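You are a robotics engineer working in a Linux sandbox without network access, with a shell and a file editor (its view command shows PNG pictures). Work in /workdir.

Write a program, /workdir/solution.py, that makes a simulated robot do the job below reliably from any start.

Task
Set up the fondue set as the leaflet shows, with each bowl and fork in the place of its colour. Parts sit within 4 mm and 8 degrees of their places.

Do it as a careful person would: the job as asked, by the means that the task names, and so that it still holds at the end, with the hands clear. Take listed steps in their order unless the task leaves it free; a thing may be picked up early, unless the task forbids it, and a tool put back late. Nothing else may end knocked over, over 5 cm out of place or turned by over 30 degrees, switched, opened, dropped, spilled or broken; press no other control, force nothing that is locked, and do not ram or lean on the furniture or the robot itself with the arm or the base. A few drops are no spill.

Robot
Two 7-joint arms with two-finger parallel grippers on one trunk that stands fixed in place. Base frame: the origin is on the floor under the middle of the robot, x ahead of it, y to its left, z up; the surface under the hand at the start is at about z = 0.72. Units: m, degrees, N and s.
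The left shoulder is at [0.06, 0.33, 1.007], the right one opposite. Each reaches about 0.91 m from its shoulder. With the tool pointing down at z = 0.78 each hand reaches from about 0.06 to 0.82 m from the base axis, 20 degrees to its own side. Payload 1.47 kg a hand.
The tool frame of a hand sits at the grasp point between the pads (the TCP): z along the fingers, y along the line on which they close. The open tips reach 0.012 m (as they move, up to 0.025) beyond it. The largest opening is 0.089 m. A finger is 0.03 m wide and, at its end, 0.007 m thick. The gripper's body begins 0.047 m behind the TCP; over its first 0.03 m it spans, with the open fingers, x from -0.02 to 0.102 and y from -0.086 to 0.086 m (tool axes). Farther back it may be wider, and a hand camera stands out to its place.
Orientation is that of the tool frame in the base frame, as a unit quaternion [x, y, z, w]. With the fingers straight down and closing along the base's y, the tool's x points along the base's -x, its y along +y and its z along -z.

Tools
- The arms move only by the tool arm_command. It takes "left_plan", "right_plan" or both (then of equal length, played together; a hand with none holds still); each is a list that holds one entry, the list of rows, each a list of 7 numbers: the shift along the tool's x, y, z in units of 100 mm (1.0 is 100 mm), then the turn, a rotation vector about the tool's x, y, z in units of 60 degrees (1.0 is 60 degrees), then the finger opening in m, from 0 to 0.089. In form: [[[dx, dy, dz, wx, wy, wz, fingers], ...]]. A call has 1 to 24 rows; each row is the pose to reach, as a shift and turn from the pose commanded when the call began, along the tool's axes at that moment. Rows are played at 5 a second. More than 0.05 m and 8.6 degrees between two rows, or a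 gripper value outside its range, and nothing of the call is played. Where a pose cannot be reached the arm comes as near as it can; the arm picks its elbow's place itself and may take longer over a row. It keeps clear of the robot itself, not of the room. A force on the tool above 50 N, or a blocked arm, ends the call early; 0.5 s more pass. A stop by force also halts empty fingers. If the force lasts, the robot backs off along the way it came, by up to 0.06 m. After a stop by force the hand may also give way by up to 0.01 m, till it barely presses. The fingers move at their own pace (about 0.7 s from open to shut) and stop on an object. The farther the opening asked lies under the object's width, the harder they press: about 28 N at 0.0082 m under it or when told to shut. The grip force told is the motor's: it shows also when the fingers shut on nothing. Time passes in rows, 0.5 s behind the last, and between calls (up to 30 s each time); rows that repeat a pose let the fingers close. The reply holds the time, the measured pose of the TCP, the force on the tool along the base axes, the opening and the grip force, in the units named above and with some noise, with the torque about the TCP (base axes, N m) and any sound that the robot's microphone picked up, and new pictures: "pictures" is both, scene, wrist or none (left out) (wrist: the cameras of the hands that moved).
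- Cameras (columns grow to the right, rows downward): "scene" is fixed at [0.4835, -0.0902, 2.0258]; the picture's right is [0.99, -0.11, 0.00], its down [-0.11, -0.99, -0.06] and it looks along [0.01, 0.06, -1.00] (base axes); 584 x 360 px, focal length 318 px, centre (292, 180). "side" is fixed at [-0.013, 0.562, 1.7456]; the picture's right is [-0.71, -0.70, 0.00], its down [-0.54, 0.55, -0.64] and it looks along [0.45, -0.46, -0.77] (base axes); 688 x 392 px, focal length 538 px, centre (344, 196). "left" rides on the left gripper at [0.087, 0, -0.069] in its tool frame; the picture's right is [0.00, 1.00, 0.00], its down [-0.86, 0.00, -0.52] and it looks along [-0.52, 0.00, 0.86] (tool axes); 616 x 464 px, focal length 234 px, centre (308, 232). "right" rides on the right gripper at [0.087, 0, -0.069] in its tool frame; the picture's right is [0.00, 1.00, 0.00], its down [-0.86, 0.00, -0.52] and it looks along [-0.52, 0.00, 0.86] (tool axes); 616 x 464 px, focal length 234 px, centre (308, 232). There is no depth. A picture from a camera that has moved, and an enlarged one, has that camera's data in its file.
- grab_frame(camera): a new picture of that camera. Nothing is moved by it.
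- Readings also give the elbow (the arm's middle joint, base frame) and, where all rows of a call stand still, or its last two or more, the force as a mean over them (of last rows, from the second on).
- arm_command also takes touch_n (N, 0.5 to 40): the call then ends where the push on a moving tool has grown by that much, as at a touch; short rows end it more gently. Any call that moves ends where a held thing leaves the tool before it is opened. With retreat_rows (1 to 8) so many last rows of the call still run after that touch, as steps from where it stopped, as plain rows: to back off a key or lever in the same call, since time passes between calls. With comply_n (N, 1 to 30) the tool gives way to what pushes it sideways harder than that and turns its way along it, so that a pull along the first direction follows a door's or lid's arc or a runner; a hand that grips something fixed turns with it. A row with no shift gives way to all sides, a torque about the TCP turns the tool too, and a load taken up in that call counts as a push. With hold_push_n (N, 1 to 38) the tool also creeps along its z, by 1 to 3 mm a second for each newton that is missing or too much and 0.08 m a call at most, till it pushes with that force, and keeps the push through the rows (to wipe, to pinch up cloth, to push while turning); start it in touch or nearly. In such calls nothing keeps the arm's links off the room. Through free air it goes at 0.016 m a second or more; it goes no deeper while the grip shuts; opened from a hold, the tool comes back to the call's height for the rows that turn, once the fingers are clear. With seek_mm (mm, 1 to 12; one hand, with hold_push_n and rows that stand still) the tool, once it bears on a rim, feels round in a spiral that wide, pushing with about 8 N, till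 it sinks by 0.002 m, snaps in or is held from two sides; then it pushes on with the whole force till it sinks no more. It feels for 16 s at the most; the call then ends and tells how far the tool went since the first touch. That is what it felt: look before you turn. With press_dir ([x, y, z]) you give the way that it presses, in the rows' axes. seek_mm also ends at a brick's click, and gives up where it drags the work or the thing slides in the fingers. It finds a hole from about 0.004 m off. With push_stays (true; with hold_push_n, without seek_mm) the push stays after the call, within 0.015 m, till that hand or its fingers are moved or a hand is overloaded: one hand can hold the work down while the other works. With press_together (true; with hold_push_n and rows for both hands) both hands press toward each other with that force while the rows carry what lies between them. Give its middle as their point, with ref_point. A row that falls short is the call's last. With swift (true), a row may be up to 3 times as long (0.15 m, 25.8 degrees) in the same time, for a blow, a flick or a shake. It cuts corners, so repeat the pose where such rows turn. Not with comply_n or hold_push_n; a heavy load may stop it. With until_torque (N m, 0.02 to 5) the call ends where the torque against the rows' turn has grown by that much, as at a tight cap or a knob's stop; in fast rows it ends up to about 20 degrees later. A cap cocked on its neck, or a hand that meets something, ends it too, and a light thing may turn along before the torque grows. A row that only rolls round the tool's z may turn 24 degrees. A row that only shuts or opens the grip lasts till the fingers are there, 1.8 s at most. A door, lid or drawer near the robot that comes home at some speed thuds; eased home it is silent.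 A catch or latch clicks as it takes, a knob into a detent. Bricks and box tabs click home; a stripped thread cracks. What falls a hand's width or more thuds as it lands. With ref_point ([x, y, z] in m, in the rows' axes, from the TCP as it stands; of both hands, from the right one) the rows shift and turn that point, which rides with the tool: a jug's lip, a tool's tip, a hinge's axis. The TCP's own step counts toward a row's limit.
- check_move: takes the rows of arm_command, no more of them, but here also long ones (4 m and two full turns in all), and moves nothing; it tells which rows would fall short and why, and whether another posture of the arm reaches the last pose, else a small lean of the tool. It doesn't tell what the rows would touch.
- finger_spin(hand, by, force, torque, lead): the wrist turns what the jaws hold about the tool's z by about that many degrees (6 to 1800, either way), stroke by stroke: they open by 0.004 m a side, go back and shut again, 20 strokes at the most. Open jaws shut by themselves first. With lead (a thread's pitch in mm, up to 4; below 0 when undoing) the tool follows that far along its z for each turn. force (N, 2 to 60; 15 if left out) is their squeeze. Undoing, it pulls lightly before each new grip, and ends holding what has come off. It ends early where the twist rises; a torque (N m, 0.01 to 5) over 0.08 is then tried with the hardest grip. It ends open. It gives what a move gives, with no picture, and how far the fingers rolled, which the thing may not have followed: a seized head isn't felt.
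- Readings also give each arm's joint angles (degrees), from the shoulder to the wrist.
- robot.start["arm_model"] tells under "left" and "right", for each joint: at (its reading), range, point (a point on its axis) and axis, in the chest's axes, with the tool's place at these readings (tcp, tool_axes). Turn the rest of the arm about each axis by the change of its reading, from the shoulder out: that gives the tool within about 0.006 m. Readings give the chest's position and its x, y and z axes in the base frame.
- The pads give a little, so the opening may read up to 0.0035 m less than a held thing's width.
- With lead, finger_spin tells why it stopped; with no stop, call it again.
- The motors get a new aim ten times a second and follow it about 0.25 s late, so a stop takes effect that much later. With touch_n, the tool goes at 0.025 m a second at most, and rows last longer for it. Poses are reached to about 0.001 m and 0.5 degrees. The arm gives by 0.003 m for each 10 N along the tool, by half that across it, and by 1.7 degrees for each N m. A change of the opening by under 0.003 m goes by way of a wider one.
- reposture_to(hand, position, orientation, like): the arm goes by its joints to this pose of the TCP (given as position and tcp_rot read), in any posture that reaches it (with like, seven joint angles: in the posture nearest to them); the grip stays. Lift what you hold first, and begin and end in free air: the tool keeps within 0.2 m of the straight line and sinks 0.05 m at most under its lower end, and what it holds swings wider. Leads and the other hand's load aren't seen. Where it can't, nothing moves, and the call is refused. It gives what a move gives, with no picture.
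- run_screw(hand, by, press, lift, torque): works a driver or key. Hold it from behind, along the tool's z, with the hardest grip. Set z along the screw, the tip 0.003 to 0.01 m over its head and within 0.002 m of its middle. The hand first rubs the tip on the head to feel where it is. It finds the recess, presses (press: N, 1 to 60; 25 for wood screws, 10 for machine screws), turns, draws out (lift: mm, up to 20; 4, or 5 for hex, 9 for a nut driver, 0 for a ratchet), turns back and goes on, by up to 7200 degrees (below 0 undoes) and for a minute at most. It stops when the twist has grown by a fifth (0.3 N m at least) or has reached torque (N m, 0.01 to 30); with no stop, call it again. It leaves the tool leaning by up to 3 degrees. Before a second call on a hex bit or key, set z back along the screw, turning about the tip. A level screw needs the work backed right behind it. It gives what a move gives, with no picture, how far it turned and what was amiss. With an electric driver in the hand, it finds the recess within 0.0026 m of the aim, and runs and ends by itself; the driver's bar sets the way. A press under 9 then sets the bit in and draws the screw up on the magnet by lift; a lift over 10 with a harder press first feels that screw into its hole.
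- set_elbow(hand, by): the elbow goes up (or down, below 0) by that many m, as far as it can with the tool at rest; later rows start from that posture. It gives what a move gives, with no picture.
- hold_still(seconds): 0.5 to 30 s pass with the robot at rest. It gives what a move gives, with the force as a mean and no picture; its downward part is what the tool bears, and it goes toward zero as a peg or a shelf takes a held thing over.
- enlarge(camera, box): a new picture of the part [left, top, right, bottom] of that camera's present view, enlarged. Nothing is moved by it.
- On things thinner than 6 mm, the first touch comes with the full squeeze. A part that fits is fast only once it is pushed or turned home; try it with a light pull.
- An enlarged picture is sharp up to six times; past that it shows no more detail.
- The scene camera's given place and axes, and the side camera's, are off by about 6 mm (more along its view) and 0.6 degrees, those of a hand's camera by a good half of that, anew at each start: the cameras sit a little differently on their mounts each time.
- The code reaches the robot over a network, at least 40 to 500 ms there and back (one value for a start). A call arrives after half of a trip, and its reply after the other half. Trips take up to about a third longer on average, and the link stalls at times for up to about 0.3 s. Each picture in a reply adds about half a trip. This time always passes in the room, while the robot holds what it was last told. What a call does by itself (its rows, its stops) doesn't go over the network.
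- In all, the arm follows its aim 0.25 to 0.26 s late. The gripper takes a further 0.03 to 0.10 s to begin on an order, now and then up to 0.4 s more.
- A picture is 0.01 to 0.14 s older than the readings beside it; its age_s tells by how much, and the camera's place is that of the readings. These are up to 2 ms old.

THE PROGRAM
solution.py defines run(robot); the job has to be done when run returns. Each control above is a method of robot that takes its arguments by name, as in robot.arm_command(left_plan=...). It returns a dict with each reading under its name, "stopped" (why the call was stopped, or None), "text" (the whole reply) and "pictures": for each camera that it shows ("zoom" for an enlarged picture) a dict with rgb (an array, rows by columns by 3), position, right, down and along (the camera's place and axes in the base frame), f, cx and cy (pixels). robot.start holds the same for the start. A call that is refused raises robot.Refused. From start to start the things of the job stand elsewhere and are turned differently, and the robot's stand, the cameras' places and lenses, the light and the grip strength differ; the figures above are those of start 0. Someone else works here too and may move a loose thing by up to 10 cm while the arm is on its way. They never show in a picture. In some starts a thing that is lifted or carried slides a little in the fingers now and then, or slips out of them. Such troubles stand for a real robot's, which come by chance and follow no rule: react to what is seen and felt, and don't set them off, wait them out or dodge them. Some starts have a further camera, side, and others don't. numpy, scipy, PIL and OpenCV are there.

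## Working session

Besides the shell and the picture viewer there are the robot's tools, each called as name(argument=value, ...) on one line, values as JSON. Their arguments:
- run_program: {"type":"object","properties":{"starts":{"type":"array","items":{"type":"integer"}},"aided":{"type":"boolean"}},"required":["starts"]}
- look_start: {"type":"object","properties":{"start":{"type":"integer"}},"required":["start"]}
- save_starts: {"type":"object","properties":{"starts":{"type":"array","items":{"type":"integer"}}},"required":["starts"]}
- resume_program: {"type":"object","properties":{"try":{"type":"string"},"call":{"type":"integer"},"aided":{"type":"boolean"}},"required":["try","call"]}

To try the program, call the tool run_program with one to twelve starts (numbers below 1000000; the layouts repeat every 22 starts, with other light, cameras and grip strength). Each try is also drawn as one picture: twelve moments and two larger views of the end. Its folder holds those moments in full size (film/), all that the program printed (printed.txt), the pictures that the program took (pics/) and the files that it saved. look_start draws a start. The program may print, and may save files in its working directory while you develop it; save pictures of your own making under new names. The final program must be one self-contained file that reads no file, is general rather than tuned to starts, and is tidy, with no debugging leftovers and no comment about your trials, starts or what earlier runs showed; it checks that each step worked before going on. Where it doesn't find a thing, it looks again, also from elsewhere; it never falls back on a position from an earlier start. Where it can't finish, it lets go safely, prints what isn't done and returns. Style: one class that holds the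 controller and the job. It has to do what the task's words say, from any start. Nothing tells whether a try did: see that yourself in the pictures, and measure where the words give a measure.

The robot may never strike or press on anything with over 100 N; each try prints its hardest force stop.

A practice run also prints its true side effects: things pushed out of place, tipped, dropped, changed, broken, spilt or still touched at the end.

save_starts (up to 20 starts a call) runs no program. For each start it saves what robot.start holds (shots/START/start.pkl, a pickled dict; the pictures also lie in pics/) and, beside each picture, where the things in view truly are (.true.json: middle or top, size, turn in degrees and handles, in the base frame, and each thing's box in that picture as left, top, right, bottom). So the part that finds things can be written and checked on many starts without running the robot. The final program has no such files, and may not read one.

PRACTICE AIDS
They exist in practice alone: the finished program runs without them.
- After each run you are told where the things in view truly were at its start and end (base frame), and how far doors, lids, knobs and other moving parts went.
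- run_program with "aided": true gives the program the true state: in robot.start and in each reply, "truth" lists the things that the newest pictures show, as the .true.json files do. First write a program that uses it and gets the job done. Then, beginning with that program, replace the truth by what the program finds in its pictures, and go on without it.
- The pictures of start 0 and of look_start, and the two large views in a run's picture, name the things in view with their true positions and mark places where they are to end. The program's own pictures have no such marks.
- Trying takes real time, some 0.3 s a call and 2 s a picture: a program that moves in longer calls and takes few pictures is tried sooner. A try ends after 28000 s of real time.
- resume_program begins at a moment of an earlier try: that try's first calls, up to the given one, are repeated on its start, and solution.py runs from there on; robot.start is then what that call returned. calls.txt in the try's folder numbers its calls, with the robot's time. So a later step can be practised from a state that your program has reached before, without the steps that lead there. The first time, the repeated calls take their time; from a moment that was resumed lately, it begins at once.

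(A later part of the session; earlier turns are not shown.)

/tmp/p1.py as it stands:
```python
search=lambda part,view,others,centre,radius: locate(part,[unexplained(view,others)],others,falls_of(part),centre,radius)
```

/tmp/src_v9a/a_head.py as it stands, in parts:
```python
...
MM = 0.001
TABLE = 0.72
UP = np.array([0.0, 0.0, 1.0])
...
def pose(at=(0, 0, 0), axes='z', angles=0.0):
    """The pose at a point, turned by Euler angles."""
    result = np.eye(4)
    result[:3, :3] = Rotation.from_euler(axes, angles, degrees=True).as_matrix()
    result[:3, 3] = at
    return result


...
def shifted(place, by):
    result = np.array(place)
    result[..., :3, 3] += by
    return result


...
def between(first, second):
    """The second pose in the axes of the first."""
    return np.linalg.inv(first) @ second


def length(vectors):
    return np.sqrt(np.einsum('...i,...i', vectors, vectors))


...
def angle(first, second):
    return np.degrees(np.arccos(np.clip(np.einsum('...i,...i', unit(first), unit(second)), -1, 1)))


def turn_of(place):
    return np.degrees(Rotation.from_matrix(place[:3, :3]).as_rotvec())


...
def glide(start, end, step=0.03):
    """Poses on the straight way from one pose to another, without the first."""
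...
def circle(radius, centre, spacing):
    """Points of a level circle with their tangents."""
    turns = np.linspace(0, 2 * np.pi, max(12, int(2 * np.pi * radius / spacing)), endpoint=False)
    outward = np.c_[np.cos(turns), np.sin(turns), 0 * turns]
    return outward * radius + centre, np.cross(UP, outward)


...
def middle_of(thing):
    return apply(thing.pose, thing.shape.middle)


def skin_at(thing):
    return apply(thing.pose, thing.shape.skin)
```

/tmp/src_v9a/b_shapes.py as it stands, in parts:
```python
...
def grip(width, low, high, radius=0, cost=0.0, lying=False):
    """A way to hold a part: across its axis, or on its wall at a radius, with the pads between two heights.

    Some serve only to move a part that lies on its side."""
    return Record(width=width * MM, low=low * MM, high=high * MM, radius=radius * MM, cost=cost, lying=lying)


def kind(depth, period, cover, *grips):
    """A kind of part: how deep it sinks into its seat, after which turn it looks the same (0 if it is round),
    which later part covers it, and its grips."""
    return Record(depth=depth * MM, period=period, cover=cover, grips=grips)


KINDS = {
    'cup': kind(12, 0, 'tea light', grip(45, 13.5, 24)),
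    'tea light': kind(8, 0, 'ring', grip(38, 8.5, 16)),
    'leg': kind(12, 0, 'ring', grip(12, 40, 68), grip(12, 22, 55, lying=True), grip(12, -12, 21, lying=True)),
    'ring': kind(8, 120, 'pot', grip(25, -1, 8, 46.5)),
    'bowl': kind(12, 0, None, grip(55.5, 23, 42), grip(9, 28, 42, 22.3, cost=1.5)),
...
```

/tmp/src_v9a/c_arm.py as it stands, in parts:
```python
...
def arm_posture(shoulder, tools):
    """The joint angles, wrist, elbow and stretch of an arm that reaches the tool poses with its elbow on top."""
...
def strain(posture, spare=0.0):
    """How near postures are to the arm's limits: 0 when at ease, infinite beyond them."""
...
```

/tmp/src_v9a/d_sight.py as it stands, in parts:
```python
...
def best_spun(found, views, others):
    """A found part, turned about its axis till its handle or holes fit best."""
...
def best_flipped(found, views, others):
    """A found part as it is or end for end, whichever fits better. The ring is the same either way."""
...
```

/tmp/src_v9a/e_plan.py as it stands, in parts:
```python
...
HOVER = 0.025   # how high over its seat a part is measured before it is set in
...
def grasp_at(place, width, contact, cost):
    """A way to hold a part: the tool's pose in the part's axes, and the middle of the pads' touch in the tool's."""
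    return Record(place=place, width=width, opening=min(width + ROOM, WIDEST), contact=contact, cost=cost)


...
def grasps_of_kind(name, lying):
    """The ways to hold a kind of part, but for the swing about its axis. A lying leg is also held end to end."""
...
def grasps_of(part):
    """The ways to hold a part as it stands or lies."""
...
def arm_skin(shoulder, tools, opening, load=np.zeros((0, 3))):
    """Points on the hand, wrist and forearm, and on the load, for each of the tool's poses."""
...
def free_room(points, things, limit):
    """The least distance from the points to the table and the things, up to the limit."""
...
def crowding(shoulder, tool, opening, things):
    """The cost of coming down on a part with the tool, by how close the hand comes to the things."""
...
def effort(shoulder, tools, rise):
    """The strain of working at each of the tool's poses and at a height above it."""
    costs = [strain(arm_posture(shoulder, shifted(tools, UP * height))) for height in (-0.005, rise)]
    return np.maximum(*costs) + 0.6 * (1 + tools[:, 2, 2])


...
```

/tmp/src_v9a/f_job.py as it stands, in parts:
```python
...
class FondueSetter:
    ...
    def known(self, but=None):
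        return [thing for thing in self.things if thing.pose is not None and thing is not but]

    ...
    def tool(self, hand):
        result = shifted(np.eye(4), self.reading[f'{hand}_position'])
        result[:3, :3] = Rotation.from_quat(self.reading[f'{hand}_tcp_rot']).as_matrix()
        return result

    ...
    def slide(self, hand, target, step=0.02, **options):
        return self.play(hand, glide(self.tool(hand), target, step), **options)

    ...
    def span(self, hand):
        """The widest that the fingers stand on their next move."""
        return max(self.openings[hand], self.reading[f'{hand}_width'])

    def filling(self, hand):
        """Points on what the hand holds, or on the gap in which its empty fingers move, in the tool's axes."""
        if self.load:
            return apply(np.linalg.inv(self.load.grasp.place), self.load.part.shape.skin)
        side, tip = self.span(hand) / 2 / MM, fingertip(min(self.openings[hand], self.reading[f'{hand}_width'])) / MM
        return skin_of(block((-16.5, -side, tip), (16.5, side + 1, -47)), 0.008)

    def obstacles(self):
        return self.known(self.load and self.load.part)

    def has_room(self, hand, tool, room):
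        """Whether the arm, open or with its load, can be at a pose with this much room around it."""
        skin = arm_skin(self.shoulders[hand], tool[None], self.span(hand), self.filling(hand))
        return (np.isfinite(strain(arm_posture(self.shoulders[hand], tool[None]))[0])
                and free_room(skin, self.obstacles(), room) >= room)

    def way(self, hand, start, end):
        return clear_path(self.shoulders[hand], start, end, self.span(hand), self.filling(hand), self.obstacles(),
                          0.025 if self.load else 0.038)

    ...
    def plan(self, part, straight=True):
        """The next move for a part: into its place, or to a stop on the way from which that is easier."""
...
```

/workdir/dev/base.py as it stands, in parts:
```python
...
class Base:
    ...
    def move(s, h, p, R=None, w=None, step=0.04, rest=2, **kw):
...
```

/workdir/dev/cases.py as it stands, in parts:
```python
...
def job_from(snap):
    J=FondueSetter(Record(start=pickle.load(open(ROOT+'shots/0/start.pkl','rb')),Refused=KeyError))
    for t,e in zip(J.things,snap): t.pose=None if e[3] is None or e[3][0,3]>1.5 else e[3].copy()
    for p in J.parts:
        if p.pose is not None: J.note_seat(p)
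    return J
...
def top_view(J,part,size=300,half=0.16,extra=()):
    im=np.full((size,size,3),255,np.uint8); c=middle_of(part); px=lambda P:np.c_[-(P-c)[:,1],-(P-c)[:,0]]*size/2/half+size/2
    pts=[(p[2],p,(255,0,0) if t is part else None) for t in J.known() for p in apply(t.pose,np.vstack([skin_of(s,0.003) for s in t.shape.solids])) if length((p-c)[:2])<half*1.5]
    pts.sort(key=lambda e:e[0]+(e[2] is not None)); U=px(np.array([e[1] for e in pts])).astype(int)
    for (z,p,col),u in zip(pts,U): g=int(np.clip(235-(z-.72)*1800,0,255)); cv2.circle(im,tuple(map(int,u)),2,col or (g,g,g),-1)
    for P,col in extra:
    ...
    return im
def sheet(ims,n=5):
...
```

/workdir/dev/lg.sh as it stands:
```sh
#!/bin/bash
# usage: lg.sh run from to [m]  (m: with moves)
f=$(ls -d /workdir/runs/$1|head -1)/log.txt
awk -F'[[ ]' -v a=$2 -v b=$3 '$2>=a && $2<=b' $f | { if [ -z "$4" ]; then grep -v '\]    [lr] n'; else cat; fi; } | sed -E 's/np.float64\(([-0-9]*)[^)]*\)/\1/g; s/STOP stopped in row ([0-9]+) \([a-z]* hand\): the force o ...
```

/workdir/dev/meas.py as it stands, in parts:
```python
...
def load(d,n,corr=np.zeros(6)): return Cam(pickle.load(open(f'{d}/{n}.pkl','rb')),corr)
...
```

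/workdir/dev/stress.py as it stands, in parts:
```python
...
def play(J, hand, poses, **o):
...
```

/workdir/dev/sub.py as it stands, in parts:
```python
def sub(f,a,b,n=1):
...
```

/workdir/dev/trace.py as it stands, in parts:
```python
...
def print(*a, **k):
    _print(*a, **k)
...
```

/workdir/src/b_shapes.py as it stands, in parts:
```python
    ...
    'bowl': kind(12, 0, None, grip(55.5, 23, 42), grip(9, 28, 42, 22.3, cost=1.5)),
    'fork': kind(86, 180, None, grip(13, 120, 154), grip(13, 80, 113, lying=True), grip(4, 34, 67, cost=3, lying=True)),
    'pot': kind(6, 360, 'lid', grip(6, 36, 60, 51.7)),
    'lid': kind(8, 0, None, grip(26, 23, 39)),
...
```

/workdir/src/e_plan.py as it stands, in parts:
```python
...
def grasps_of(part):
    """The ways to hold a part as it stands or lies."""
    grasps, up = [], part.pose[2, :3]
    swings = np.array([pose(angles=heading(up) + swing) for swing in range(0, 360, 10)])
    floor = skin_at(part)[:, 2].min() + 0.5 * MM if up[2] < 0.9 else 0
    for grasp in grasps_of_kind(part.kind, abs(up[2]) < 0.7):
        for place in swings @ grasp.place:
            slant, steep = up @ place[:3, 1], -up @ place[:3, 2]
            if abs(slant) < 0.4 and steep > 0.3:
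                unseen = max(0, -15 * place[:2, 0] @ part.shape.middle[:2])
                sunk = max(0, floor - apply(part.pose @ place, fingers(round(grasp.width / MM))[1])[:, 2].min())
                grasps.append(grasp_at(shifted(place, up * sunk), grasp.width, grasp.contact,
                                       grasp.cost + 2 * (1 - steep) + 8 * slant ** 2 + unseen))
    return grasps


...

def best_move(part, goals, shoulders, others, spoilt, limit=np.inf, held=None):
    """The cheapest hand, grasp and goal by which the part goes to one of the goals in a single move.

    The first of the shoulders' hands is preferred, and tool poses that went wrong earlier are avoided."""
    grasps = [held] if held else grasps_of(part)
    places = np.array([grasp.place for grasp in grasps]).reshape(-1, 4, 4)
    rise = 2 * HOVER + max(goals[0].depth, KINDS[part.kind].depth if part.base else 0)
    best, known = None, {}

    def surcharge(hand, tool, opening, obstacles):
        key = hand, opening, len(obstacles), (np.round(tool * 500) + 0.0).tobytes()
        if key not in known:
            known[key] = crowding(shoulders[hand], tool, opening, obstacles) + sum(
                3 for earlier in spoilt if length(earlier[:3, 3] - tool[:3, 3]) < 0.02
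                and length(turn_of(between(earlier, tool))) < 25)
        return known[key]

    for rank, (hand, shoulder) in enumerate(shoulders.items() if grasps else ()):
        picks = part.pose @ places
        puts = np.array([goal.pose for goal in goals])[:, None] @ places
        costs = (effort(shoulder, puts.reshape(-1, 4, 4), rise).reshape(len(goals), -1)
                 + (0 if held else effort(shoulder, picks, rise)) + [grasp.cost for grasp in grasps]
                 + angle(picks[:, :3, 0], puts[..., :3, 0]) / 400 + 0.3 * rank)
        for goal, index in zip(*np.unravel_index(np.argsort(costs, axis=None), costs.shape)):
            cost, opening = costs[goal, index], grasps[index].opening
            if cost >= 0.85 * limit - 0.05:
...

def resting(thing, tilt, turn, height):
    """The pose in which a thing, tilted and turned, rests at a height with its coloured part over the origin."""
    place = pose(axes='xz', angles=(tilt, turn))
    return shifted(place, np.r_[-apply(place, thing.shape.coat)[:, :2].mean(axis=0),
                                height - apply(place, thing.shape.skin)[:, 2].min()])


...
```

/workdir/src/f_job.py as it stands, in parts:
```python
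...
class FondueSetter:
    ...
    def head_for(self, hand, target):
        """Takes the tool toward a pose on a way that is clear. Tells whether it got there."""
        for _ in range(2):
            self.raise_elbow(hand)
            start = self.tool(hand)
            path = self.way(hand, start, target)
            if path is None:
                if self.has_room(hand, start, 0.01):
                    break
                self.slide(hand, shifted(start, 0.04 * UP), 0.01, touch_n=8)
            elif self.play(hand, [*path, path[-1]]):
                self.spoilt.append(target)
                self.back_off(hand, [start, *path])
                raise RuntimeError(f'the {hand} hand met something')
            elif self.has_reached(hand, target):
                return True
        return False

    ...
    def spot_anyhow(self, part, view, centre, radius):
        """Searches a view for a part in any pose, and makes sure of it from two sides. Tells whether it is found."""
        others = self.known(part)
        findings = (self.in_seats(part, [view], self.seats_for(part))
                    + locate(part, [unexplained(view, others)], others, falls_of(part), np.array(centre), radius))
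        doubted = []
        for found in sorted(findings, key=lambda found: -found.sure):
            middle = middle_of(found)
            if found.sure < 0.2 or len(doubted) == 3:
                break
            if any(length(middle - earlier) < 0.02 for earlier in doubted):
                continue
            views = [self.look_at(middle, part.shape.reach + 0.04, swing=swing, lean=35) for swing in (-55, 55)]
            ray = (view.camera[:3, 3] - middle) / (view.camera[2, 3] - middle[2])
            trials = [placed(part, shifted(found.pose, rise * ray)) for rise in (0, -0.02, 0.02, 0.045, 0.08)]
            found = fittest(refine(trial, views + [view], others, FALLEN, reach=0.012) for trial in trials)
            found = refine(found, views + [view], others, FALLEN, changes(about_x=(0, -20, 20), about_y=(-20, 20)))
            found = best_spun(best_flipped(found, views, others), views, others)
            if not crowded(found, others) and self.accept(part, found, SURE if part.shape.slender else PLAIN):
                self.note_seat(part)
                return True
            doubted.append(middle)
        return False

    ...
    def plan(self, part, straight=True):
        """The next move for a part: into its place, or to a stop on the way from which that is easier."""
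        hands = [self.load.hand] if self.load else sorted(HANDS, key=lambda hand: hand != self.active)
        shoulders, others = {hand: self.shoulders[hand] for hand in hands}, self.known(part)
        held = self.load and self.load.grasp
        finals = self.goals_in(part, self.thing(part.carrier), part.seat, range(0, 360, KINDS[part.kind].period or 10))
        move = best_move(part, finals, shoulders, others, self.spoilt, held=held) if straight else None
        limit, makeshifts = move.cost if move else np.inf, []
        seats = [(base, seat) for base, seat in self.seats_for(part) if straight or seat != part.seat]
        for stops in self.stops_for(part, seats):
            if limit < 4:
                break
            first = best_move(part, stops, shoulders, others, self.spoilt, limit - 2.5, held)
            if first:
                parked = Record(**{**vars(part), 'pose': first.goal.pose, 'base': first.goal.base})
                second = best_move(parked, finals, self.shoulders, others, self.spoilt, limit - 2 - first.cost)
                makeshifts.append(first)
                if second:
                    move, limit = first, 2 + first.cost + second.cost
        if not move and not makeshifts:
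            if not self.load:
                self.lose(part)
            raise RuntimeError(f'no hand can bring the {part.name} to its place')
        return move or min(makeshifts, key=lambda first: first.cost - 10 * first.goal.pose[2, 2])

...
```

```bash
cd /workdir; cat dev/cases.py dev/plans.py dev/feas.py dev/two.sh dev/sub.py dev/mkexp.py; ls /tmp/*.txt | head -30
```

```text
# worlds at the moments when a dropped part had been found
exec(open('/workdir/dev/lib.py').read())
import re
def job_from(snap):
    J=FondueSetter(Record(start=pickle.load(open(ROOT+'shots/0/start.pkl','rb')),Refused=KeyError))
    for t,e in zip(J.things,snap): t.pose=None if e[3] is None or e[3][0,3]>1.5 else e[3].copy()
    for p in J.parts:
        if p.pose is not None: J.note_seat(p)
    return J
def collect(runs):
    out=[]
    for d in sorted(d for r in runs for d in glob.glob(ROOT+f'runs/{r}_start*')):
        L=open(d+'/log.txt').read().split('\n'); T=pickle.load(open(d+'/trace.pkl','rb'))['views']; old=[]
        for i,l in enumerate(L):
            m=re.match(r'\[(\d+) \d+s\] spot_anyhow (.*) True',l)
            if not m: continue
            v=[v for v in T if v['call']==int(m[1])][0]; f=v['fits'][-1]; snap=list(v['before']); snap[f[4]]=(*snap[f[4]][:3],f[2])
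            e=re.search(r'err \[(.*?)\]',L[i-1]+L[i-2])
            if e and length(np.array(e[1].split(),float))>25 or any(length(f[2][:3,3]-o)<0.01 for o in old): continue
            old.append(f[2][:3,3]); out.append((d.split('/')[-1].replace('_start',' ')+':'+m[1],snap,f[4],'no hand' in L[i+1]))
    return out
def top_view(J,part,size=300,half=0.16,extra=()):
    im=np.full((size,size,3),255,np.uint8); c=middle_of(part); px=lambda P:np.c_[-(P-c)[:,1],-(P-c)[:,0]]*size/2/half+size/2
    pts=[(p[2],p,(255,0,0) if t is part else None) for t in J.known() for p in apply(t.pose,np.vstack([skin_of(s,0.003) for s in t.shape.solids])) if length((p-c)[:2])<half*1.5]
    pts.sort(key=lambda e:e[0]+(e[2] is not None)); U=px(np.array([e[1] for e in pts])).astype(int)
    for (z,p,col),u in zip(pts,U): g=int(np.clip(235-(z-.72)*1800,0,255)); cv2.circle(im,tuple(map(int,u)),2,col or (g,g,g),-1)
    for P,col in extra:
        for u in px(P).astype(int): cv2.circle(im,tuple(map(int,u)),1,col,-1)
    return im
def sheet(ims,n=5):
    while len(ims)%n: ims.append(0*ims[0])
    save(np.vstack([np.hstack([cv2.rectangle(i,(0,0),i.shape[1::-1],(0,0,255),1) for i in ims[k:k+n]]) for k in range(0,len(ims),n)]))
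if __name__=='__main__':
    C=collect(sys.argv[1:]); pickle.dump(C,open('/tmp/cases.pkl','wb')); ims=[]
    for name,snap,i,bad in C:
        if bad:
            J=job_from(snap); im=top_view(J,J.things[i],260); cv2.putText(im,f'{name[2:]} t{angle(J.things[i].pose[:3,2],UP):.0f} z{middle_of(J.things[i])[2]:.3f}',(3,14),0,0.5,(0,0,255),1); ims.append(im)
    print(len(C),len(ims)); sheet(ims)
# usage: plans.py half kinds... -- plans for the recorded fallen parts
src=open('/workdir/dev/cases.py').read(); exec(src[:src.index("if __name__")])
C=pickle.load(open('/tmp/cases.pkl','rb')); half=int(sys.argv[1]); bad=[]; n=0; t0=time.time()
for name,snap,i,_ in [c for c in C if c[1][c[2]][1] in sys.argv[2:]][half::2]:
    J=job_from(snap); p=J.things[i]
    if p.pose is None or p.base: continue
    p.pose=shifted(p.pose,UP*max(0,TABLE-skin_at(p)[:,2].min())); n+=1; t1=time.time()
    try:
        m=J.plan(p); J.openings[m.hand]=m.grasp.opening; J.reading={**J.reading,m.hand+'_width':m.grasp.opening}; flag=''
        if J.way(m.hand,PARKING[m.hand],J.above(p,m.grasp)) is None: flag+='!go'
        A=shifted(p.pose@m.grasp.place,UP*(HOVER+0.02)); B=shifted(m.goal.pose@m.grasp.place,UP*(m.goal.depth+HOVER))
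        J.load=Record(part=p,hand=m.hand,grasp=m.grasp); J.openings[m.hand]=0; J.reading={**J.reading,m.hand+'_width':m.grasp.width}
        if J.way(m.hand,A,B) is None and J.way(m.hand,A,PARKING[m.hand]) is None: flag+='!carry'
        if flag: bad.append(f'{name[1:]}:{p.kind[0]}{flag}')
        if time.time()-t1>15: print('slow',name,round(time.time()-t1))
    except RuntimeError as e: bad.append(f'{name[1:]}:{p.kind[0]}')
print(n,'cases',len(bad),'bad',f'{time.time()-t0:.0f}s',*bad)
src=open('/workdir/dev/cases.py').read(); exec(src[:src.index("if __name__")])
C=pickle.load(open('/tmp/cases.pkl','rb')); half=int(sys.argv[1])
BAD='8:314 46:830 48:1077 49:496 50:836 54:1285 56:590 137:378 140:527 148:354 151:1506 151:1633 51:777 53:1671 140:343 140:488 151:1551 135:1288'.split()
ims=[]
for name,snap,i,_ in [c for c in C if c[0].split()[1] in BAD][half::2]:
    J=job_from(snap); p=J.things[i]; p.pose=shifted(p.pose,UP*max(0,TABLE-skin_at(p)[:,2].min())); t0=time.time()
    ax=p.pose[:3,2]; side=unit(np.cross(UP,ax)); upv=np.cross(ax,side); res={}
    for yaw in (0,20,-20,40,-40):
      for roll in (0,12,-12):
        n=0
        for s in ((10,45,62,90,105,120,135,150) if p.kind=='fork' else (10,25,40,55,68)):
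            w=(13 if s>80 else 4 if s>24 else 6) if p.kind=='fork' else 12; at=p.pose[:3,3]+ax*s*MM
            for lean in range(-60,61,15):
                for back in (0,180):
                    T=tool_pose([0,0,0,heading(ax)+yaw+back,lean,roll]); op=(w+12+33*abs(np.tan(np.radians(yaw))))*MM
                    corner=np.array([-np.sign(lean)*0.012,0,fingertip(w*MM)-0.003]); T=shifted(T,at-T[:3,:3]@corner)
                    if any(np.isfinite(effort(sh,T[None],0.05))[0] and np.isfinite(crowding(sh,T,op,J.known(p))) for sh in J.shoulders.values()): n+=1; res.setdefault((abs(yaw),abs(roll)),set()).add(s)
            if time.time()-t0>25: break
    print(name,p.kind,f't{angle(ax,UP):.0f}',{k:sorted(v) for k,v in sorted(res.items())},flush=True)
    im=top_view(J,p,260); cv2.putText(im,name[2:],(3,14),0,0.5,(0,0,255),1); ims.append(im)
sheet(ims); os.rename('/tmp/m.png',f'/tmp/m{half}.png')
#!/bin/bash
# usage: two.sh script args...  -- runs script 0 args and script 1 args side by side
cd /workdir; export OMP_NUM_THREADS=1 OPENBLAS_NUM_THREADS=1; s=$1; shift
(timeout 570 python $s 0 "$@" > /tmp/a.txt 2>&1 & timeout 570 python $s 1 "$@" > /tmp/b.txt 2>&1; wait); cat /tmp/a.txt /tmp/b.txt
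def sub(f,a,b,n=1):
    s=open(f).read(); assert s.count(a)==n,(f,a,s.count(a)); open(f,'w').write(s.replace(a,b))
A,B,C,D,E,F=('/workdir/src/'+n+'.py' for n in ('a_head','b_shapes','c_arm','d_sight','e_plan','f_job'))
# usage: mkexp.py run call body.py -> /tmp/exp.py : restores the job's state of that moment, then runs body(J)
import pickle,sys,numpy as np
T=pickle.load(open(f'/workdir/runs/{sys.argv[1]}/trace.pkl','rb')); c=int(sys.argv[2]); V=T['views']
v=next((v for v in V if v['call']>c),None); snap=v['before'] if v else T['end']; hand=[v for v in V if v['call']<=c][-1]['hand']
S=pickle.load(open('/workdir/shots/0/start.pkl','rb'))
z=[v for v in V if v['call']<=c]
import json,glob,os
def first_pic(h):
    i=[k for k,v in enumerate(V) if v['hand']==h][0]
    return i
lens={h:json.load(open(glob.glob(f'/workdir/runs/{sys.argv[1]}/pics/000_{h}.json')[0])) for h in ('left','right')}
print(f'''
_SNAP={[None if e[3] is None else e[3].tolist() for e in snap]}
_MOUNTS={ {h:m.tolist() for h,m in T['mounts'].items()} }
_MODEL={S['arm_model']!r}
{open(sys.argv[3]).read()}
def run(robot):
    pics={{h:robot.grab_frame(camera=h)['pictures'][h] for h in HANDS}}
    start={{**robot.hold_still(seconds=0.5),'pictures':pics,'arm_model':_MODEL}}
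    P=Proxy(robot); P.__dict__['start']=start
    J=_state.job=FondueSetter(P); J.mounts={{h:np.array(m) for h,m in _MOUNTS.items()}}; J.active={hand!r}
    for t,p in zip(J.things,_SNAP): t.pose=None if p is None else np.array(p)
    for p in J.parts:
        if p.pose is not None: J.note_seat(p)
    try: body(J)
    except Exception: say(traceback.format_exc()); _print(traceback.format_exc()[-600:])
    finally: pickle.dump(dict(views=_views,end=snapshot(J),mounts=J.mounts),open('trace.pkl','wb'))
''')
/tmp/a.txt
/tmp/b.txt
/tmp/p1a.txt
/tmp/p1b.txt
/tmp/r0.txt
/tmp/r1.txt
/tmp/t2.txt
/tmp/t2b.txt
```

```bash
cd /workdir; cat > dev/picks.py <<'EOF'
# usage: picks.py half kinds... -- which recorded fallen parts have any feasible pick
src=open('/workdir/dev/cases.py').read(); exec(src[:src.index("if __name__")])
C=pickle.load(open('/tmp/cases.pkl','rb')); half=int(sys.argv[1]); n=0; t0=time.time()
BAD='8:314 46:830 48:1077 49:496 50:836 54:1285 56:590 137:378 140:527 148:354 151:1506 151:1633 51:777 53:1671 140:343 140:488 151:1551 135:1288'.split()
KINDS['fork'].grips=KINDS['fork'].grips+(grip(13,140,173,lying=True),grip(13,100,133,lying=True),grip(8.4,50,83,lying=True),grip(4,10,43,lying=True),grip(4,-12,21,lying=True))
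for name,snap,i,_ in [c for c in C if c[0].split()[1] in BAD][half::2]:
    J=job_from(snap); p=J.things[i]; p.pose=shifted(p.pose,UP*max(0,TABLE-skin_at(p)[:,2].min())); G0=KINDS[p.kind].grips; res=[]
    for g in G0:
        KINDS[p.kind].grips=(g,); grasps_of_kind.cache_clear(); G=grasps_of(p); T=p.pose@np.array([x.place for x in G]); k=[0,0]
        for sh in J.shoulders.values():
            e=effort(sh,T,0.05)
            for x,t,c in zip(G,T,e):
                if np.isfinite(c):
                    k[0]+=np.isfinite(crowding(sh,t,x.opening,J.known())); k[1]+=np.isfinite(crowding(sh,t,x.opening-0.005,J.known()))
        res.append(f'{g.low*1000:.0f}:{k[0]}/{k[1]}')
    KINDS[p.kind].grips=G0
    print(name,p.kind,f't{angle(p.pose[:3,2],UP):.0f}',len(G),*res,flush=True)
EOF
time dev/two.sh dev/picks.py
```

```text
016 8:314 fork t90 150 120:0/0 80:0/0 34:0/0 140:0/0 100:0/0 50:0/0 10:0/0 -12:0/0
017 48:1077 fork t88 146 120:0/0 80:0/0 34:0/0 140:0/0 100:0/0 50:0/0 10:0/0 -12:0/0
017 50:836 fork t95 140 120:0/0 80:0/0 34:0/0 140:0/0 100:0/0 50:0/0 10:12/15 -12:0/0
017 53:1671 fork t90 150 120:0/0 80:0/0 34:0/0 140:0/0 100:0/0 50:0/0 10:0/0 -12:0/0
017 56:590 fork t90 150 120:0/0 80:0/0 34:0/0 140:0/0 100:0/0 50:0/0 10:0/0 -12:0/0
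024 137:378 fork t89 150 120:0/0 80:0/0 34:0/10 140:0/0 100:0/0 50:0/0 10:32/16 -12:21/10
024 140:488 fork t90 150 120:0/0 80:0/0 34:0/0 140:0/0 100:0/0 50:0/0 10:0/0 -12:0/0
024 148:354 fork t93 140 120:0/0 80:0/0 34:0/0 140:0/0 100:0/0 50:0/0 10:0/0 -12:0/0
024 151:1551 fork t96 140 120:0/0 80:0/0 34:0/0 140:1/0 100:0/0 50:0/0 10:0/0 -12:0/0
017 46:830 fork t77 140 120:0/0 80:0/0 34:0/2 140:0/0 100:43/61 50:0/0 10:96/67 -12:0/0
017 49:496 fork t89 150 120:0/0 80:0/0 34:0/0 140:0/0 100:0/0 50:0/0 10:0/0 -12:0/0
017 51:777 fork t90 150 120:0/0 80:0/0 34:0/0 140:0/0 100:0/0 50:0/0 10:0/0 -12:5/3
017 54:1285 fork t89 150 120:0/0 80:0/0 34:0/0 140:0/0 100:0/0 50:0/0 10:9/4 -12:6/3
Traceback (most recent call last):
  File "/workdir/dev/picks.py", line 9, in <module>
    KINDS[p.kind].grips=(g,); grasps_of_kind.cache_clear(); G=grasps_of(p); T=p.pose@np.array([x.place for x in G]); k=[0,0]
                                                                              ~~~~~~^~~~~~~~~~~~~~~~~~~~~~~~~~~~~~~
ValueError: matmul: Input operand 1 has a mismatch in its core dimension 0, with gufunc signature (n?,k),(k,m?)->(n?,m?) (size 0 is different from 4)
real	0m24.050s
user	0m36.626s
sys	0m0.074s
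```

```bash
cd /workdir; python - <<'EOF'
exec(open('/workdir/dev/sub.py').read())
# 4: end-to-end grips must not be raised off the ends
sub(E,"""                grasps.append(grasp_at(shifted(place, up * sunk), grasp.width, grasp.contact,
                                       grasp.cost + 2 * (1 - steep) + 8 * slant ** 2 + unseen))
""","""                end_to_end = abs(place[2, 1]) > 0.9
                if sunk < 0.002 or not end_to_end:
                    grasps.append(grasp_at(shifted(place, up * sunk), grasp.width, grasp.contact,
                                           grasp.cost + 2 * (1 - steep) + 8 * slant ** 2 + unseen))
""")
# shared surcharges
sub(E,'''def best_move(part, goals, shoulders, others, spoilt, limit=np.inf, held=None):
    """The cheapest hand, grasp and goal by which the part goes to one of the goals in a single move.

    The first of the shoulders' hands is preferred, and tool poses that went wrong earlier are avoided."""
    grasps = [held] if held else grasps_of(part)
    places = np.array([grasp.place for grasp in grasps]).reshape(-1, 4, 4)
    rise = 2 * HOVER + max(goals[0].depth, KINDS[part.kind].depth if part.base else 0)
    best, known = None, {}

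    def surcharge(hand, tool, opening, obstacles):
        key = hand, opening, len(obstacles), (np.round(tool * 500) + 0.0).tobytes()
        if key not in known:
            known[key] = crowding(shoulders[hand], tool, opening, obstacles) + sum(
                3 for earlier in spoilt if length(earlier[:3, 3] - tool[:3, 3]) < 0.02
                and length(turn_of(between(earlier, tool))) < 25)
        return known[key]

''','''def surcharges(shoulders, spoilt):
    """A function that gives and remembers the cost of a tool pose, by its crowding and by what went wrong there."""
    known = {}

    def surcharge(hand, tool, opening, obstacles):
        key = hand, opening, len(obstacles), (np.round(tool * 500) + 0.0).tobytes()
        if key not in known:
            known[key] = crowding(shoulders[hand], tool, opening, obstacles) + sum(
                3 for earlier in spoilt if length(earlier[:3, 3] - tool[:3, 3]) < 0.02
                and length(turn_of(between(earlier, tool))) < 25)
        return known[key]

    return surcharge


def best_move(part, goals, shoulders, others, surcharge, limit=np.inf, held=None):
    """The cheapest hand, grasp and goal by which the part goes to one of the goals in a single move.

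    The first of the shoulders' hands is preferred."""
    grasps, best = [held] if held else grasps_of(part), None
    places = np.array([grasp.place for grasp in grasps]).reshape(-1, 4, 4)
    rise = 2 * HOVER + max(goals[0].depth, KINDS[part.kind].depth if part.base else 0)
''')
sub(F,"        held = self.load and self.load.grasp\n","        held, surcharge = self.load and self.load.grasp, surcharges(self.shoulders, self.spoilt)\n")
sub(F,"others, self.spoilt, ","others, surcharge, ",3)
sub(B,"""    'fork': kind(86, 180, None, grip(13, 120, 154), grip(13, 80, 113, lying=True), grip(4, 34, 67, cost=3, lying=True)),
""","""    'fork': kind(86, 180, None, grip(13, 120, 154), grip(13, 80, 113, lying=True), grip(4, 34, 67, cost=3, lying=True),
                 grip(4.6, 10, 43, cost=5, lying=True)),
""")
# 5: way out
sub(E,'''def resting(thing, tilt, turn, height):''','''def way_out(shoulder, start, opening, load, things):
    """Tool poses that go aside as far as needed and then up, without touching anything; else a short way up."""
    room = min(0.004, free_room(arm_skin(shoulder, start[None], opening, load), things, 0.02) - MM)
    for aside in [np.zeros(3), *(point for far in (0.03, 0.06, 0.1, 0.15) for point in circle(far, 0, 1)[0])]:
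        corner = shifted(start, aside)
        tools = np.array(glide(start, corner, 0.01) + glide(corner, shifted(corner, 0.1 * UP), 0.01))
        if (np.isfinite(strain(arm_posture(shoulder, tools), 0.2)).all()
                and free_room(arm_skin(shoulder, tools, opening, load), things, 0.004) >= room):
            return tools
    return glide(start, shifted(start, 0.04 * UP), 0.01)


def resting(thing, tilt, turn, height):''')
sub(F,'''                if self.has_room(hand, start, 0.01):
                    break
                self.slide(hand, shifted(start, 0.04 * UP), 0.01, touch_n=8)
''','''                if self.has_room(hand, start, 0.06):
                    break
                path = way_out(self.shoulders[hand], start, self.span(hand), self.filling(hand), self.obstacles())
                self.play(hand, path, touch_n=8)
''')
# 7
sub(F,'''            found = best_spun(best_flipped(found, views, others), views, others)
''','''            found = best_spun(best_flipped(found, views, others), views, others)
            found.pose = shifted(found.pose, max(0, TABLE - skin_at(found)[:, 2].min()) * UP)
''')
EOF
grep -n "best_move\|spoilt" dev/trace.py dev/stress.py dev/lib.py dev/p1.py | head; grep -h "pick .*fork" runs/0{17,24}_start*/log.txt | grep -i "w4\|width 4\| 4 " | head -5; cat dev/trace.py | head -90
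```

```text
# ======== development trace (not part of the final program)
import pickle, time, traceback
_log = open('log.txt', 'w'); _views = []; _state = Record(truth=[], calls=0, job=None, t0=time.time())
def say(*a): print(f"[{_state.calls} {_state.job.reading.get('time_s', 0):.0f}s]", *a, file=_log, flush=True)
_NAMES = {'cup': 'candle cup', 'tea light': 'tea light', 'ring': 'pot ring', 'pot': 'fondue pot', 'lid': 'fondue lid', 'leg': 'stand leg', 'board': 'fondue board'}
def true_of(t):
    n = _NAMES.get(t.kind, f'{t.colour} dip bowl' if t.kind == 'bowl' else f'{t.colour} fondue fork')
    c = [x for x in _state.truth if x['name'] == n]
    return min(c, key=lambda x: length(np.array(x['centre']) - apply(t.pose, t.shape.middle))) if c and t.pose is not None else None
def versus(t):
    if t.pose is None: return 'lost'
    x = true_of(t); s = f"{apply(t.pose, t.shape.middle).round(4)} tilt {angle(t.pose[:3, 2], UP):.1f} yaw {heading(t.pose[:3, 0]):.1f}"
    if x: s += f" | err {((apply(t.pose, t.shape.middle) - x['centre']) / MM).round(1)} true tilt {x['tilt']} yaw {x['yaw']}"
    return s
class Proxy:
    def __init__(s, r): s._r = r
    def __getattr__(s, n):
        f = getattr(s._r, n)
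        if n in ('start', 'Refused'): return f
        def g(**k):
            _state.calls += 1
            try: r = f(**k)
            except s._r.Refused as e: say('REFUSED', n, e); raise
            if r.get('truth') is not None and r.get('pictures'): _state.truth = r['truth']
            if n == 'arm_command':
                h = 'right' if 'right_plan' in k else 'left'; J = _state.job; T0 = J.tool(h); row = k[h + '_plan'][0][-1]
                want = T0 @ nudge(np.r_[np.array(row[:3]) * 0.1, np.radians(row[3:6]) * 60]); old = J.reading; J.reading = r; T = J.tool(h); J.reading = old
                q = np.array(r[h + '_joint angles']); nat = arm_posture(J.shoulders[h], T[None]).joints[0]
                say(f"   {h[0]} n{len(k[h + '_plan'][0])} {'T%g' % k['touch_n'] if 'touch_n' in k else ''}{'SEEK' if 'seek_mm' in k else ''} at {coordinates_of(T)[:3].round(4)} {coordinates_of(T)[3:].round(1)} miss {((T[:3, 3] - want[:3, 3]) / MM).round(1)} {length(turn_of(between(T, want))):.1f} w {r[h + '_width'] / MM:.1f} F {r[h + '_ft_force']} el {length(np.array(r[h + '_elbow']) - arm_posture(J.shoulders[h], T[None]).elbow[0]) / MM:.0f}",
                    ('STOP ' + str(r['stopped'])) if r['stopped'] else '', *[f'{a}={b}' for a, b in r.items() if 'sound' in a or 'heard' in a], q.round().tolist() if r['stopped'] and 'touch' not in r['stopped'] else '')
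                if not r['stopped'] and 'seek_mm' not in k and length(T[:3, 3] - want[:3, 3]) > 0.008: say('SHORT', r['text'][:300].replace(chr(10), ' '), q.round().tolist())
            elif n == 'set_elbow':
                h = k['hand']; J = _state.job; T0 = J.tool(h); old = J.reading; J.reading = r; T = J.tool(h); J.reading = old; nat = arm_posture(J.shoulders[h], T[None]).elbow[0]
                say('   set_elbow', round(k['by'], 3), r['stopped'], f"el {length(old[h + '_elbow'] - nat) / MM:.0f} -> {length(r[h + '_elbow'] - nat) / MM:.0f} tool moved {length(T[:3, 3] - T0[:3, 3]) / MM:.1f}")
            elif n != 'enlarge': say('  ', n, r['stopped'])
            return r
        return g
def wrap(name, after=None, before=None):
    f = getattr(FondueSetter, name)
    def g(self, *a, **k):
        if before: before(self, *a, **k)
        r = f(self, *a, **k)
        if after: after(self, r, *a, **k)
        return r
    setattr(FondueSetter, name, g)
def snapshot(J): return [(t.name, t.kind, t.colour, None if t.pose is None else t.pose.copy()) for t in J.things]
def after_view(J, v, hand, *pts):
    v.call = _state.calls
    _views.append(dict(call=_state.calls, hand=hand, mount=J.mounts[hand].copy(), tool=v.body.pose, width=J.reading[hand + '_width'], before=snapshot(J), truth=_state.truth, fits=[], held=J.load.part.name if J.load else None))
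wrap('view', after_view)
_accept = FondueSetter.accept
def accept(J, t, found, least=SURE):
    p0 = t.pose; r = _accept(J, t, found, least)
    moved = '' if p0 is None else ((apply(found.pose, t.shape.middle) - apply(p0, t.shape.middle)) / MM).round(1)
    say('accept', t.name, 'OK' if r else 'FAILED', f'{found.sure:.2f} moved {moved}', versus(found))
    if _views: _views[-1]['fits'].append((t.name, found.pose if p0 is None else p0, found.pose, found.sure, [i for i, x in enumerate(J.things) if x is t][0]))
    return r
FondueSetter.accept = accept
wrap('note_seat', lambda J, r, t: say('seat', t.name, t.base and t.base.name, t.done) if t.base else None)
wrap('spot_standing', lambda J, r, t, *a, **k: None if r else say('spot_standing', t.name, r))
wrap('spot_anyhow', lambda J, r, t, *a, **k: say('spot_anyhow', t.name, r, f'cpu {time.process_time():.0f}'))
wrap('plan', lambda J, m, p, *a, **k: say('PLAN', p.name, m.hand, f"lean {coordinates_of(m.grasp.place)[4]:.0f} width {m.grasp.width / MM:.0f} cost {m.cost:.2f} to {(m.goal.base.name, m.goal.seat, m.goal.spin) if m.goal.base else m.goal.pose[:3, 3].round(3)} cpu {time.process_time():.0f}"))
wrap('set_in', lambda J, r, seated, d: say('set_in', r, f'left {(J.tool(J.load.hand)[2, 3] - seated[2, 3]) / MM:.1f}'))
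wrap('survey', lambda J, r: say('mounts', [np.r_[m[:3, 3] / MM, turn_of(m)].round(2) for m in J.mounts.values()], f'cpu {time.process_time():.0f}'))
wrap('measure_spin', lambda J, r, f: say('SPIN', f.name, versus(f)))
wrap('set_up', lambda J, r, p: say('DONE', p.name))
_print = print
def print(*a, **k):
    _print(*a, **k)
    if 'file' not in k: say('PRINT', *a)
def run(robot):
    J = _state.job = FondueSetter(Proxy(robot))
    try: J.work(); verdict(J)
    except Exception: say(traceback.format_exc()); _print(traceback.format_exc()[-600:])
    finally:
        pickle.dump(dict(views=_views, end=snapshot(J), mounts=J.mounts), open('trace.pkl', 'wb')); say(f'real {time.time() - _state.t0:.0f}s cpu {time.process_time():.0f}s')
def verdict(J):
    _state.calls += 1; T = J.robot._r.grab_frame(camera='scene').get('truth')
    if not T: return
    say('TRUTH', T)
```

```bash
cd /workdir; grep -c "width 4 " runs/0{16,17,24}_start*/log.txt | grep -v ":0"; for f in $(grep -l "width 4 " runs/0{16,17,24}_start*/log.txt); do grep -A14 "width 4 " $f | grep -o " w [0-9]\.[0-9]* " | head -2 | tr '\n' ' '; done; echo; cat > dev/esc.py <<'EOF'
exec(open('/workdir/dev/cases.py').read().split("if __name__")[0])
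EOF
W=170 dev/lg.sh 024_start132 305 330 m | cut -c1-170 | head -60
```

```text
runs/017_start46/log.txt:2
runs/017_start49/log.txt:1
runs/024_start137/log.txt:1
 w 3.2   w 3.2   w 3.7   w 3.7   w 3.6   w 3.6  
306 r n4 at [.582 .097 .817] [83.3 -3. -9.6] miss [0.2 -0.2 -0.4] 0.2 w 26.8 F [0.1, 0.1, 0.9] el 33 
307 blue fork OK 0.85 moved [0.3 0.4 -0.3] [.587 .041 .743] tilt 102.1
307 PLAN blue fork right lean 80 width 13 cost 2.63 to ('board', (72, 105, 32), 210)
308 r n6 at [.534 0.104 .828] [83.2 -2. -9.7] miss [0.4 0.1 -0.5] 0.2 w 26.8 F [0.2, 0.5, -0.6] el 37 
310 r n4 at [.581 .097 .817] [82.8 -2.3 -10.1] miss [-0.9 -0.4 0.6] 0.4 w 26.8 F [0.2, 1.1, -0.1] el 33 
311 blue fork OK 0.86 moved [0. -0.4 -0.4] [.587 .040 .742] tilt 102.6
312 r n4 T4 at [.591 .097 .797] [82.6 -2.5 -5.3] miss [0.3 0.1 -0.6] 0.5 w 26.8 F [1.1, -0.3, -0.9] el 31 
313 r n6 T4 at [.596 .095 .748] [82.1 -2.9 -5.6] miss [0.3 -0.9 0.] 0.3 w 26.8 F [-0.2, 0.0, -0.5] el 32 
314 r n3 at [.596 .095 .748] [82.1 -2.9 -5.6] miss [-0.1 0.1 0.1] 0.0 w 12.8 F [0.3, 0.0, -0.7] el 33 
315 r n6 T20 at [.596 .095 .793] [82.1 -2.9 -5.6] miss [0.2 0.1 -0.] 0.0 w 12.8 F [-0.3, -0.5, 0.8] el 33 
315 PRINT Setback: the right hand cannot get clear.
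315 DONE blue fork
315 PLAN blue fork right lean 80 width 13 cost 1.97 to ('board', (24, 105, 32), 60)
316 r n24 T4 at [.596 .096 .748] [82.1 -2.9 -5.7] miss [0.2 0.4 195.] 0.2 w 12.8 F [0.5, -0.4, 0.0] el 29 TOUCH r6
317 r n3 at [.596 .096 .748] [82.1 -2.9 -5.7] miss [0. 0. 0.] 0.0 w 26.3 F [-1.0, 0.3, -0.4] el 29 
318 r n9 T15 at [.589 .097 .817] [82.1 -2.9 -5.7] miss [0. 0.1 -1.] 0.0 w 26.3 F [-0.2, -0.2, 0.2] el 30 
319 r n24 at [.350 -.496 1.098] [-17.6 0.1 -0.3] miss [-0.8 -0.6 0.1] 0.3 w 26.3 F [-0.1, 0.6, 0.1] el 31 
320 r n5 at [.329 -.549 1.1198] [-29.9 -0.3 0.1] miss [-0.6 0.5 -0.2] 0.3 w 26.3 F [-0.7, 0.2, 0.2] el 38 
321 r n24 at [.377 -.089 1.0021] [-15.2 34.8 -0.3] miss [1.9 -0.8 -1.6] 0.3 w 88.4 F [0.2, 0.4, -0.3] el 198 
322 r n6 at [.381 -.027 .988] [-17.6 39.9 -0.1] miss [0.3 1.1 -0.] 0.1 w 88.4 F [-0.8, -0.3, -0.8] el 216 
324 set_elbow 0.079 None el 216 -> 58 tool moved 0.2
325 r n24 at [.485 -.233 .988] [68.5 39.1 0.2] miss [-1.2 -0.7 -0.3] 0.3 w 88.4 F [0.1, 0.4, -0.2] el 187 
326 r n4 at [.491 -.242 .988] [72.4 39.9 -0.4] miss [0.1 -0.1 0.2] 0.4 w 88.4 F [-0.1, -0.8, -0.4] el 195 
327 board OK 0.81 moved [-0.2 -0.7 -0.] [.543 -.080 0.779] tilt 0.0 | err [0.3 -0.7 -0.] t 0
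327 ring OK 0.77 moved [-0.1 -0.3 0.] [.543 -.101 0.804] tilt 0.0 | err [0.6 -1.3 0.] t 0
327 seat ring board True
327 blue bowl OK 0.75 moved [0.1 0.2 -0.1] [.653 -.145 .753] tilt 0.1 | err [-0.4 -0.5 0.1] t 0
327 seat blue bowl board True
327 green bowl OK 0.74 moved [0.1 0. -0.1] [.656 -.061 .753] tilt 0.1 | err [0.1 -0.2 0.1] t 0
327 seat green bowl board True
327 yellow bowl OK 0.93 moved [0.4 -0.5 -0.2] [.432 -.056 .753] tilt 0.0 | err [0.5 -1.2 0.1] t 0
327 seat yellow bowl board True
327 red bowl OK 0.85 moved [0. -0.1 -0.1] [.430 -0.14 .753] tilt 0.0 | err [0.6 -1. 0.1] t 0
327 seat red bowl board True
327 PLAN green fork left lean -0 width 13 cost 0.53 to ('board', (24, 105, 32), 180)
328 set_elbow 0.061 None el 195 -> 64 tool moved 0.4
329 r n20 at [.330 -.550 1.1205] [-30. 0.1 -0.2] miss [0.7 -0.5 0.5] 0.2 w 88.4 F [-0.1, -0.1, 0.6] el 43 
330 set_elbow 0.052 None el 196 -> 62 tool moved 0.5
```

```bash
cd /workdir; time dev/two.sh dev/plans.py fork leg
```

```text
slow 017 50:836 18
slow 017 51:823 21
slow 017 56:448 16
slow 024 137:378 23
44 cases 13 bad 280s 16 8:314:f 17 48:1077:f 17 49:104:l 17 49:228:l!go 17 49:496:f 17 51:823:f!carry 17 56:590:f 24 135:1107:l 24 140:527:f 24 140:632:f 24 148:354:f 24 151:1506:f 24 151:1633:f
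slow 017 56:507 18
slow 024 132:300 33
slow 024 146:168 16
slow 024 148:116 26
39 cases 9 bad 289s 17 51:777:f 17 53:1671:f 24 132:300:f!carry 24 135:1182:l 24 135:1288:l 24 140:343:f 24 140:488:f 24 140:539:f 24 151:1551:f
real	4m49.781s
user	9m20.588s
sys	0m5.336s
```

```bash
cd /workdir; diff -r src /tmp/src_v9a | head -120; awk 'length>120' src/*.py; ls runs | tail -3; ps aux | grep python | grep -v grep | head
```

```text
diff -r src/b_shapes.py /tmp/src_v9a/b_shapes.py
88,89c88
<     'fork': kind(86, 180, None, grip(13, 120, 154), grip(13, 80, 113, lying=True), grip(4, 34, 67, cost=3, lying=True),
<                  grip(4.6, 10, 43, cost=5, lying=True)),
---
>     'fork': kind(86, 180, None, grip(13, 120, 154), grip(13, 80, 113, lying=True), grip(4, 34, 67, cost=3, lying=True)),
diff -r src/e_plan.py /tmp/src_v9a/e_plan.py
48,51c48,49
<                 end_to_end = abs(place[2, 1]) > 0.9
<                 if sunk < 0.002 or not end_to_end:
<                     grasps.append(grasp_at(shifted(place, up * sunk), grasp.width, grasp.contact,
<                                            grasp.cost + 2 * (1 - steep) + 8 * slant ** 2 + unseen))
---
>                 grasps.append(grasp_at(shifted(place, up * sunk), grasp.width, grasp.contact,
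>                                        grasp.cost + 2 * (1 - steep) + 8 * slant ** 2 + unseen))
109,111c107,114
< def surcharges(shoulders, spoilt):
<     """A function that gives and remembers the cost of a tool pose, by its crowding and by what went wrong there."""
<     known = {}
---
> def best_move(part, goals, shoulders, others, spoilt, limit=np.inf, held=None):
>     """The cheapest hand, grasp and goal by which the part goes to one of the goals in a single move.
> 
>     The first of the shoulders' hands is preferred, and tool poses that went wrong earlier are avoided."""
>     grasps = [held] if held else grasps_of(part)
>     places = np.array([grasp.place for grasp in grasps]).reshape(-1, 4, 4)
>     rise = 2 * HOVER + max(goals[0].depth, KINDS[part.kind].depth if part.base else 0)
>     best, known = None, {}
121,130d123
<     return surcharge
< 
< 
< def best_move(part, goals, shoulders, others, surcharge, limit=np.inf, held=None):
<     """The cheapest hand, grasp and goal by which the part goes to one of the goals in a single move.
< 
<     The first of the shoulders' hands is preferred."""
<     grasps, best = [held] if held else grasps_of(part), None
<     places = np.array([grasp.place for grasp in grasps]).reshape(-1, 4, 4)
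<     rise = 2 * HOVER + max(goals[0].depth, KINDS[part.kind].depth if part.base else 0)
189,200d181
< 
< 
< def way_out(shoulder, start, opening, load, things):
<     """Tool poses that go aside as far as needed and then up, without touching anything; else a short way up."""
<     room = min(0.004, free_room(arm_skin(shoulder, start[None], opening, load), things, 0.02) - MM)
<     for aside in [np.zeros(3), *(point for far in (0.03, 0.06, 0.1, 0.15) for point in circle(far, 0, 1)[0])]:
<         corner = shifted(start, aside)
<         tools = np.array(glide(start, corner, 0.01) + glide(corner, shifted(corner, 0.1 * UP), 0.01))
<         if (np.isfinite(strain(arm_posture(shoulder, tools), 0.2)).all()
<                 and free_room(arm_skin(shoulder, tools, opening, load), things, 0.004) >= room):
<             return tools
<     return glide(start, shifted(start, 0.04 * UP), 0.01)
diff -r src/f_job.py /tmp/src_v9a/f_job.py
128c128
<                 if self.has_room(hand, start, 0.06):
---
>                 if self.has_room(hand, start, 0.01):
130,131c130
<                 path = way_out(self.shoulders[hand], start, self.span(hand), self.filling(hand), self.obstacles())
<                 self.play(hand, path, touch_n=8)
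---
>                 self.slide(hand, shifted(start, 0.04 * UP), 0.01, touch_n=8)
330d328
<             found.pose = shifted(found.pose, max(0, TABLE - skin_at(found)[:, 2].min()) * UP)
439c437
<         held, surcharge = self.load and self.load.grasp, surcharges(self.shoulders, self.spoilt)
---
>         held = self.load and self.load.grasp
441c439
<         move = best_move(part, finals, shoulders, others, surcharge, held=held) if straight else None
---
>         move = best_move(part, finals, shoulders, others, self.spoilt, held=held) if straight else None
447c445
<             first = best_move(part, stops, shoulders, others, surcharge, limit - 2.5, held)
---
>             first = best_move(part, stops, shoulders, others, self.spoilt, limit - 2.5, held)
450c448
<                 second = best_move(parked, finals, self.shoulders, others, surcharge, limit - 2 - first.cost)
---
>                 second = best_move(parked, finals, self.shoulders, others, self.spoilt, limit - 2 - first.cost)
024_start146
024_start148
024_start151
```

```bash
cd /workdir; export OMP_NUM_THREADS=1 OPENBLAS_NUM_THREADS=1; cat > dev/esc.py <<'EOF'
src=open('/workdir/dev/cases.py').read(); exec(src[:src.index("if __name__")])
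C=pickle.load(open('/tmp/cases.pkl','rb')); ims=[]
for name,snap,i,_ in C:
    k=name.split()[1]
    if k in ('132:300','51:823'):
        J=job_from(snap); p=J.things[i]; p.pose=shifted(p.pose,UP*max(0,TABLE-skin_at(p)[:,2].min()))
        im=top_view(J,p,260); cv2.putText(im,k,(3,14),0,0.5,(0,0,255),1); ims.append(im)
        m=J.plan(p); A=shifted(p.pose@m.grasp.place,UP*(HOVER+0.02)); B=shifted(m.goal.pose@m.grasp.place,UP*(m.goal.depth+HOVER))
        J.load=Record(part=p,hand=m.hand,grasp=m.grasp); J.openings[m.hand]=0; J.reading={**J.reading,m.hand+'_width':m.grasp.width}
        t0=time.time(); W=way_out(J.shoulders[m.hand],A,J.span(m.hand),J.filling(m.hand),J.obstacles())
        print(k,len(W),(W[-1][:3,3]-A[:3,3]).round(3),round(time.time()-t0,1),'way',J.way(m.hand,W[-1],B) is not None, 'room',free_room(arm_skin(J.shoulders[m.hand],A[None],J.span(m.hand),J.filling(m.hand)),J.obstacles(),0.05))
    if k in ('49:104','135:1107','135:1182','135:1288','49:228','140:343','140:527','151:1506'):
        J=job_from(snap); p=J.things[i]; im=top_view(J,p,260); cv2.putText(im,f'{k} t{angle(p.pose[:3,2],UP):.0f} z{middle_of(p)[2]:.3f}',(3,14),0,0.5,(0,0,255),1); ims.append(im)
sheet(ims)
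EOF
python dev/esc.py
```

```text
51:823 17 [-0.052  0.03   0.1  ] 0.0 way True room 0.010199999436736107
132:300 20 [-0.05   0.087  0.1  ] 0.1 way True room 0.013399999588727951
```

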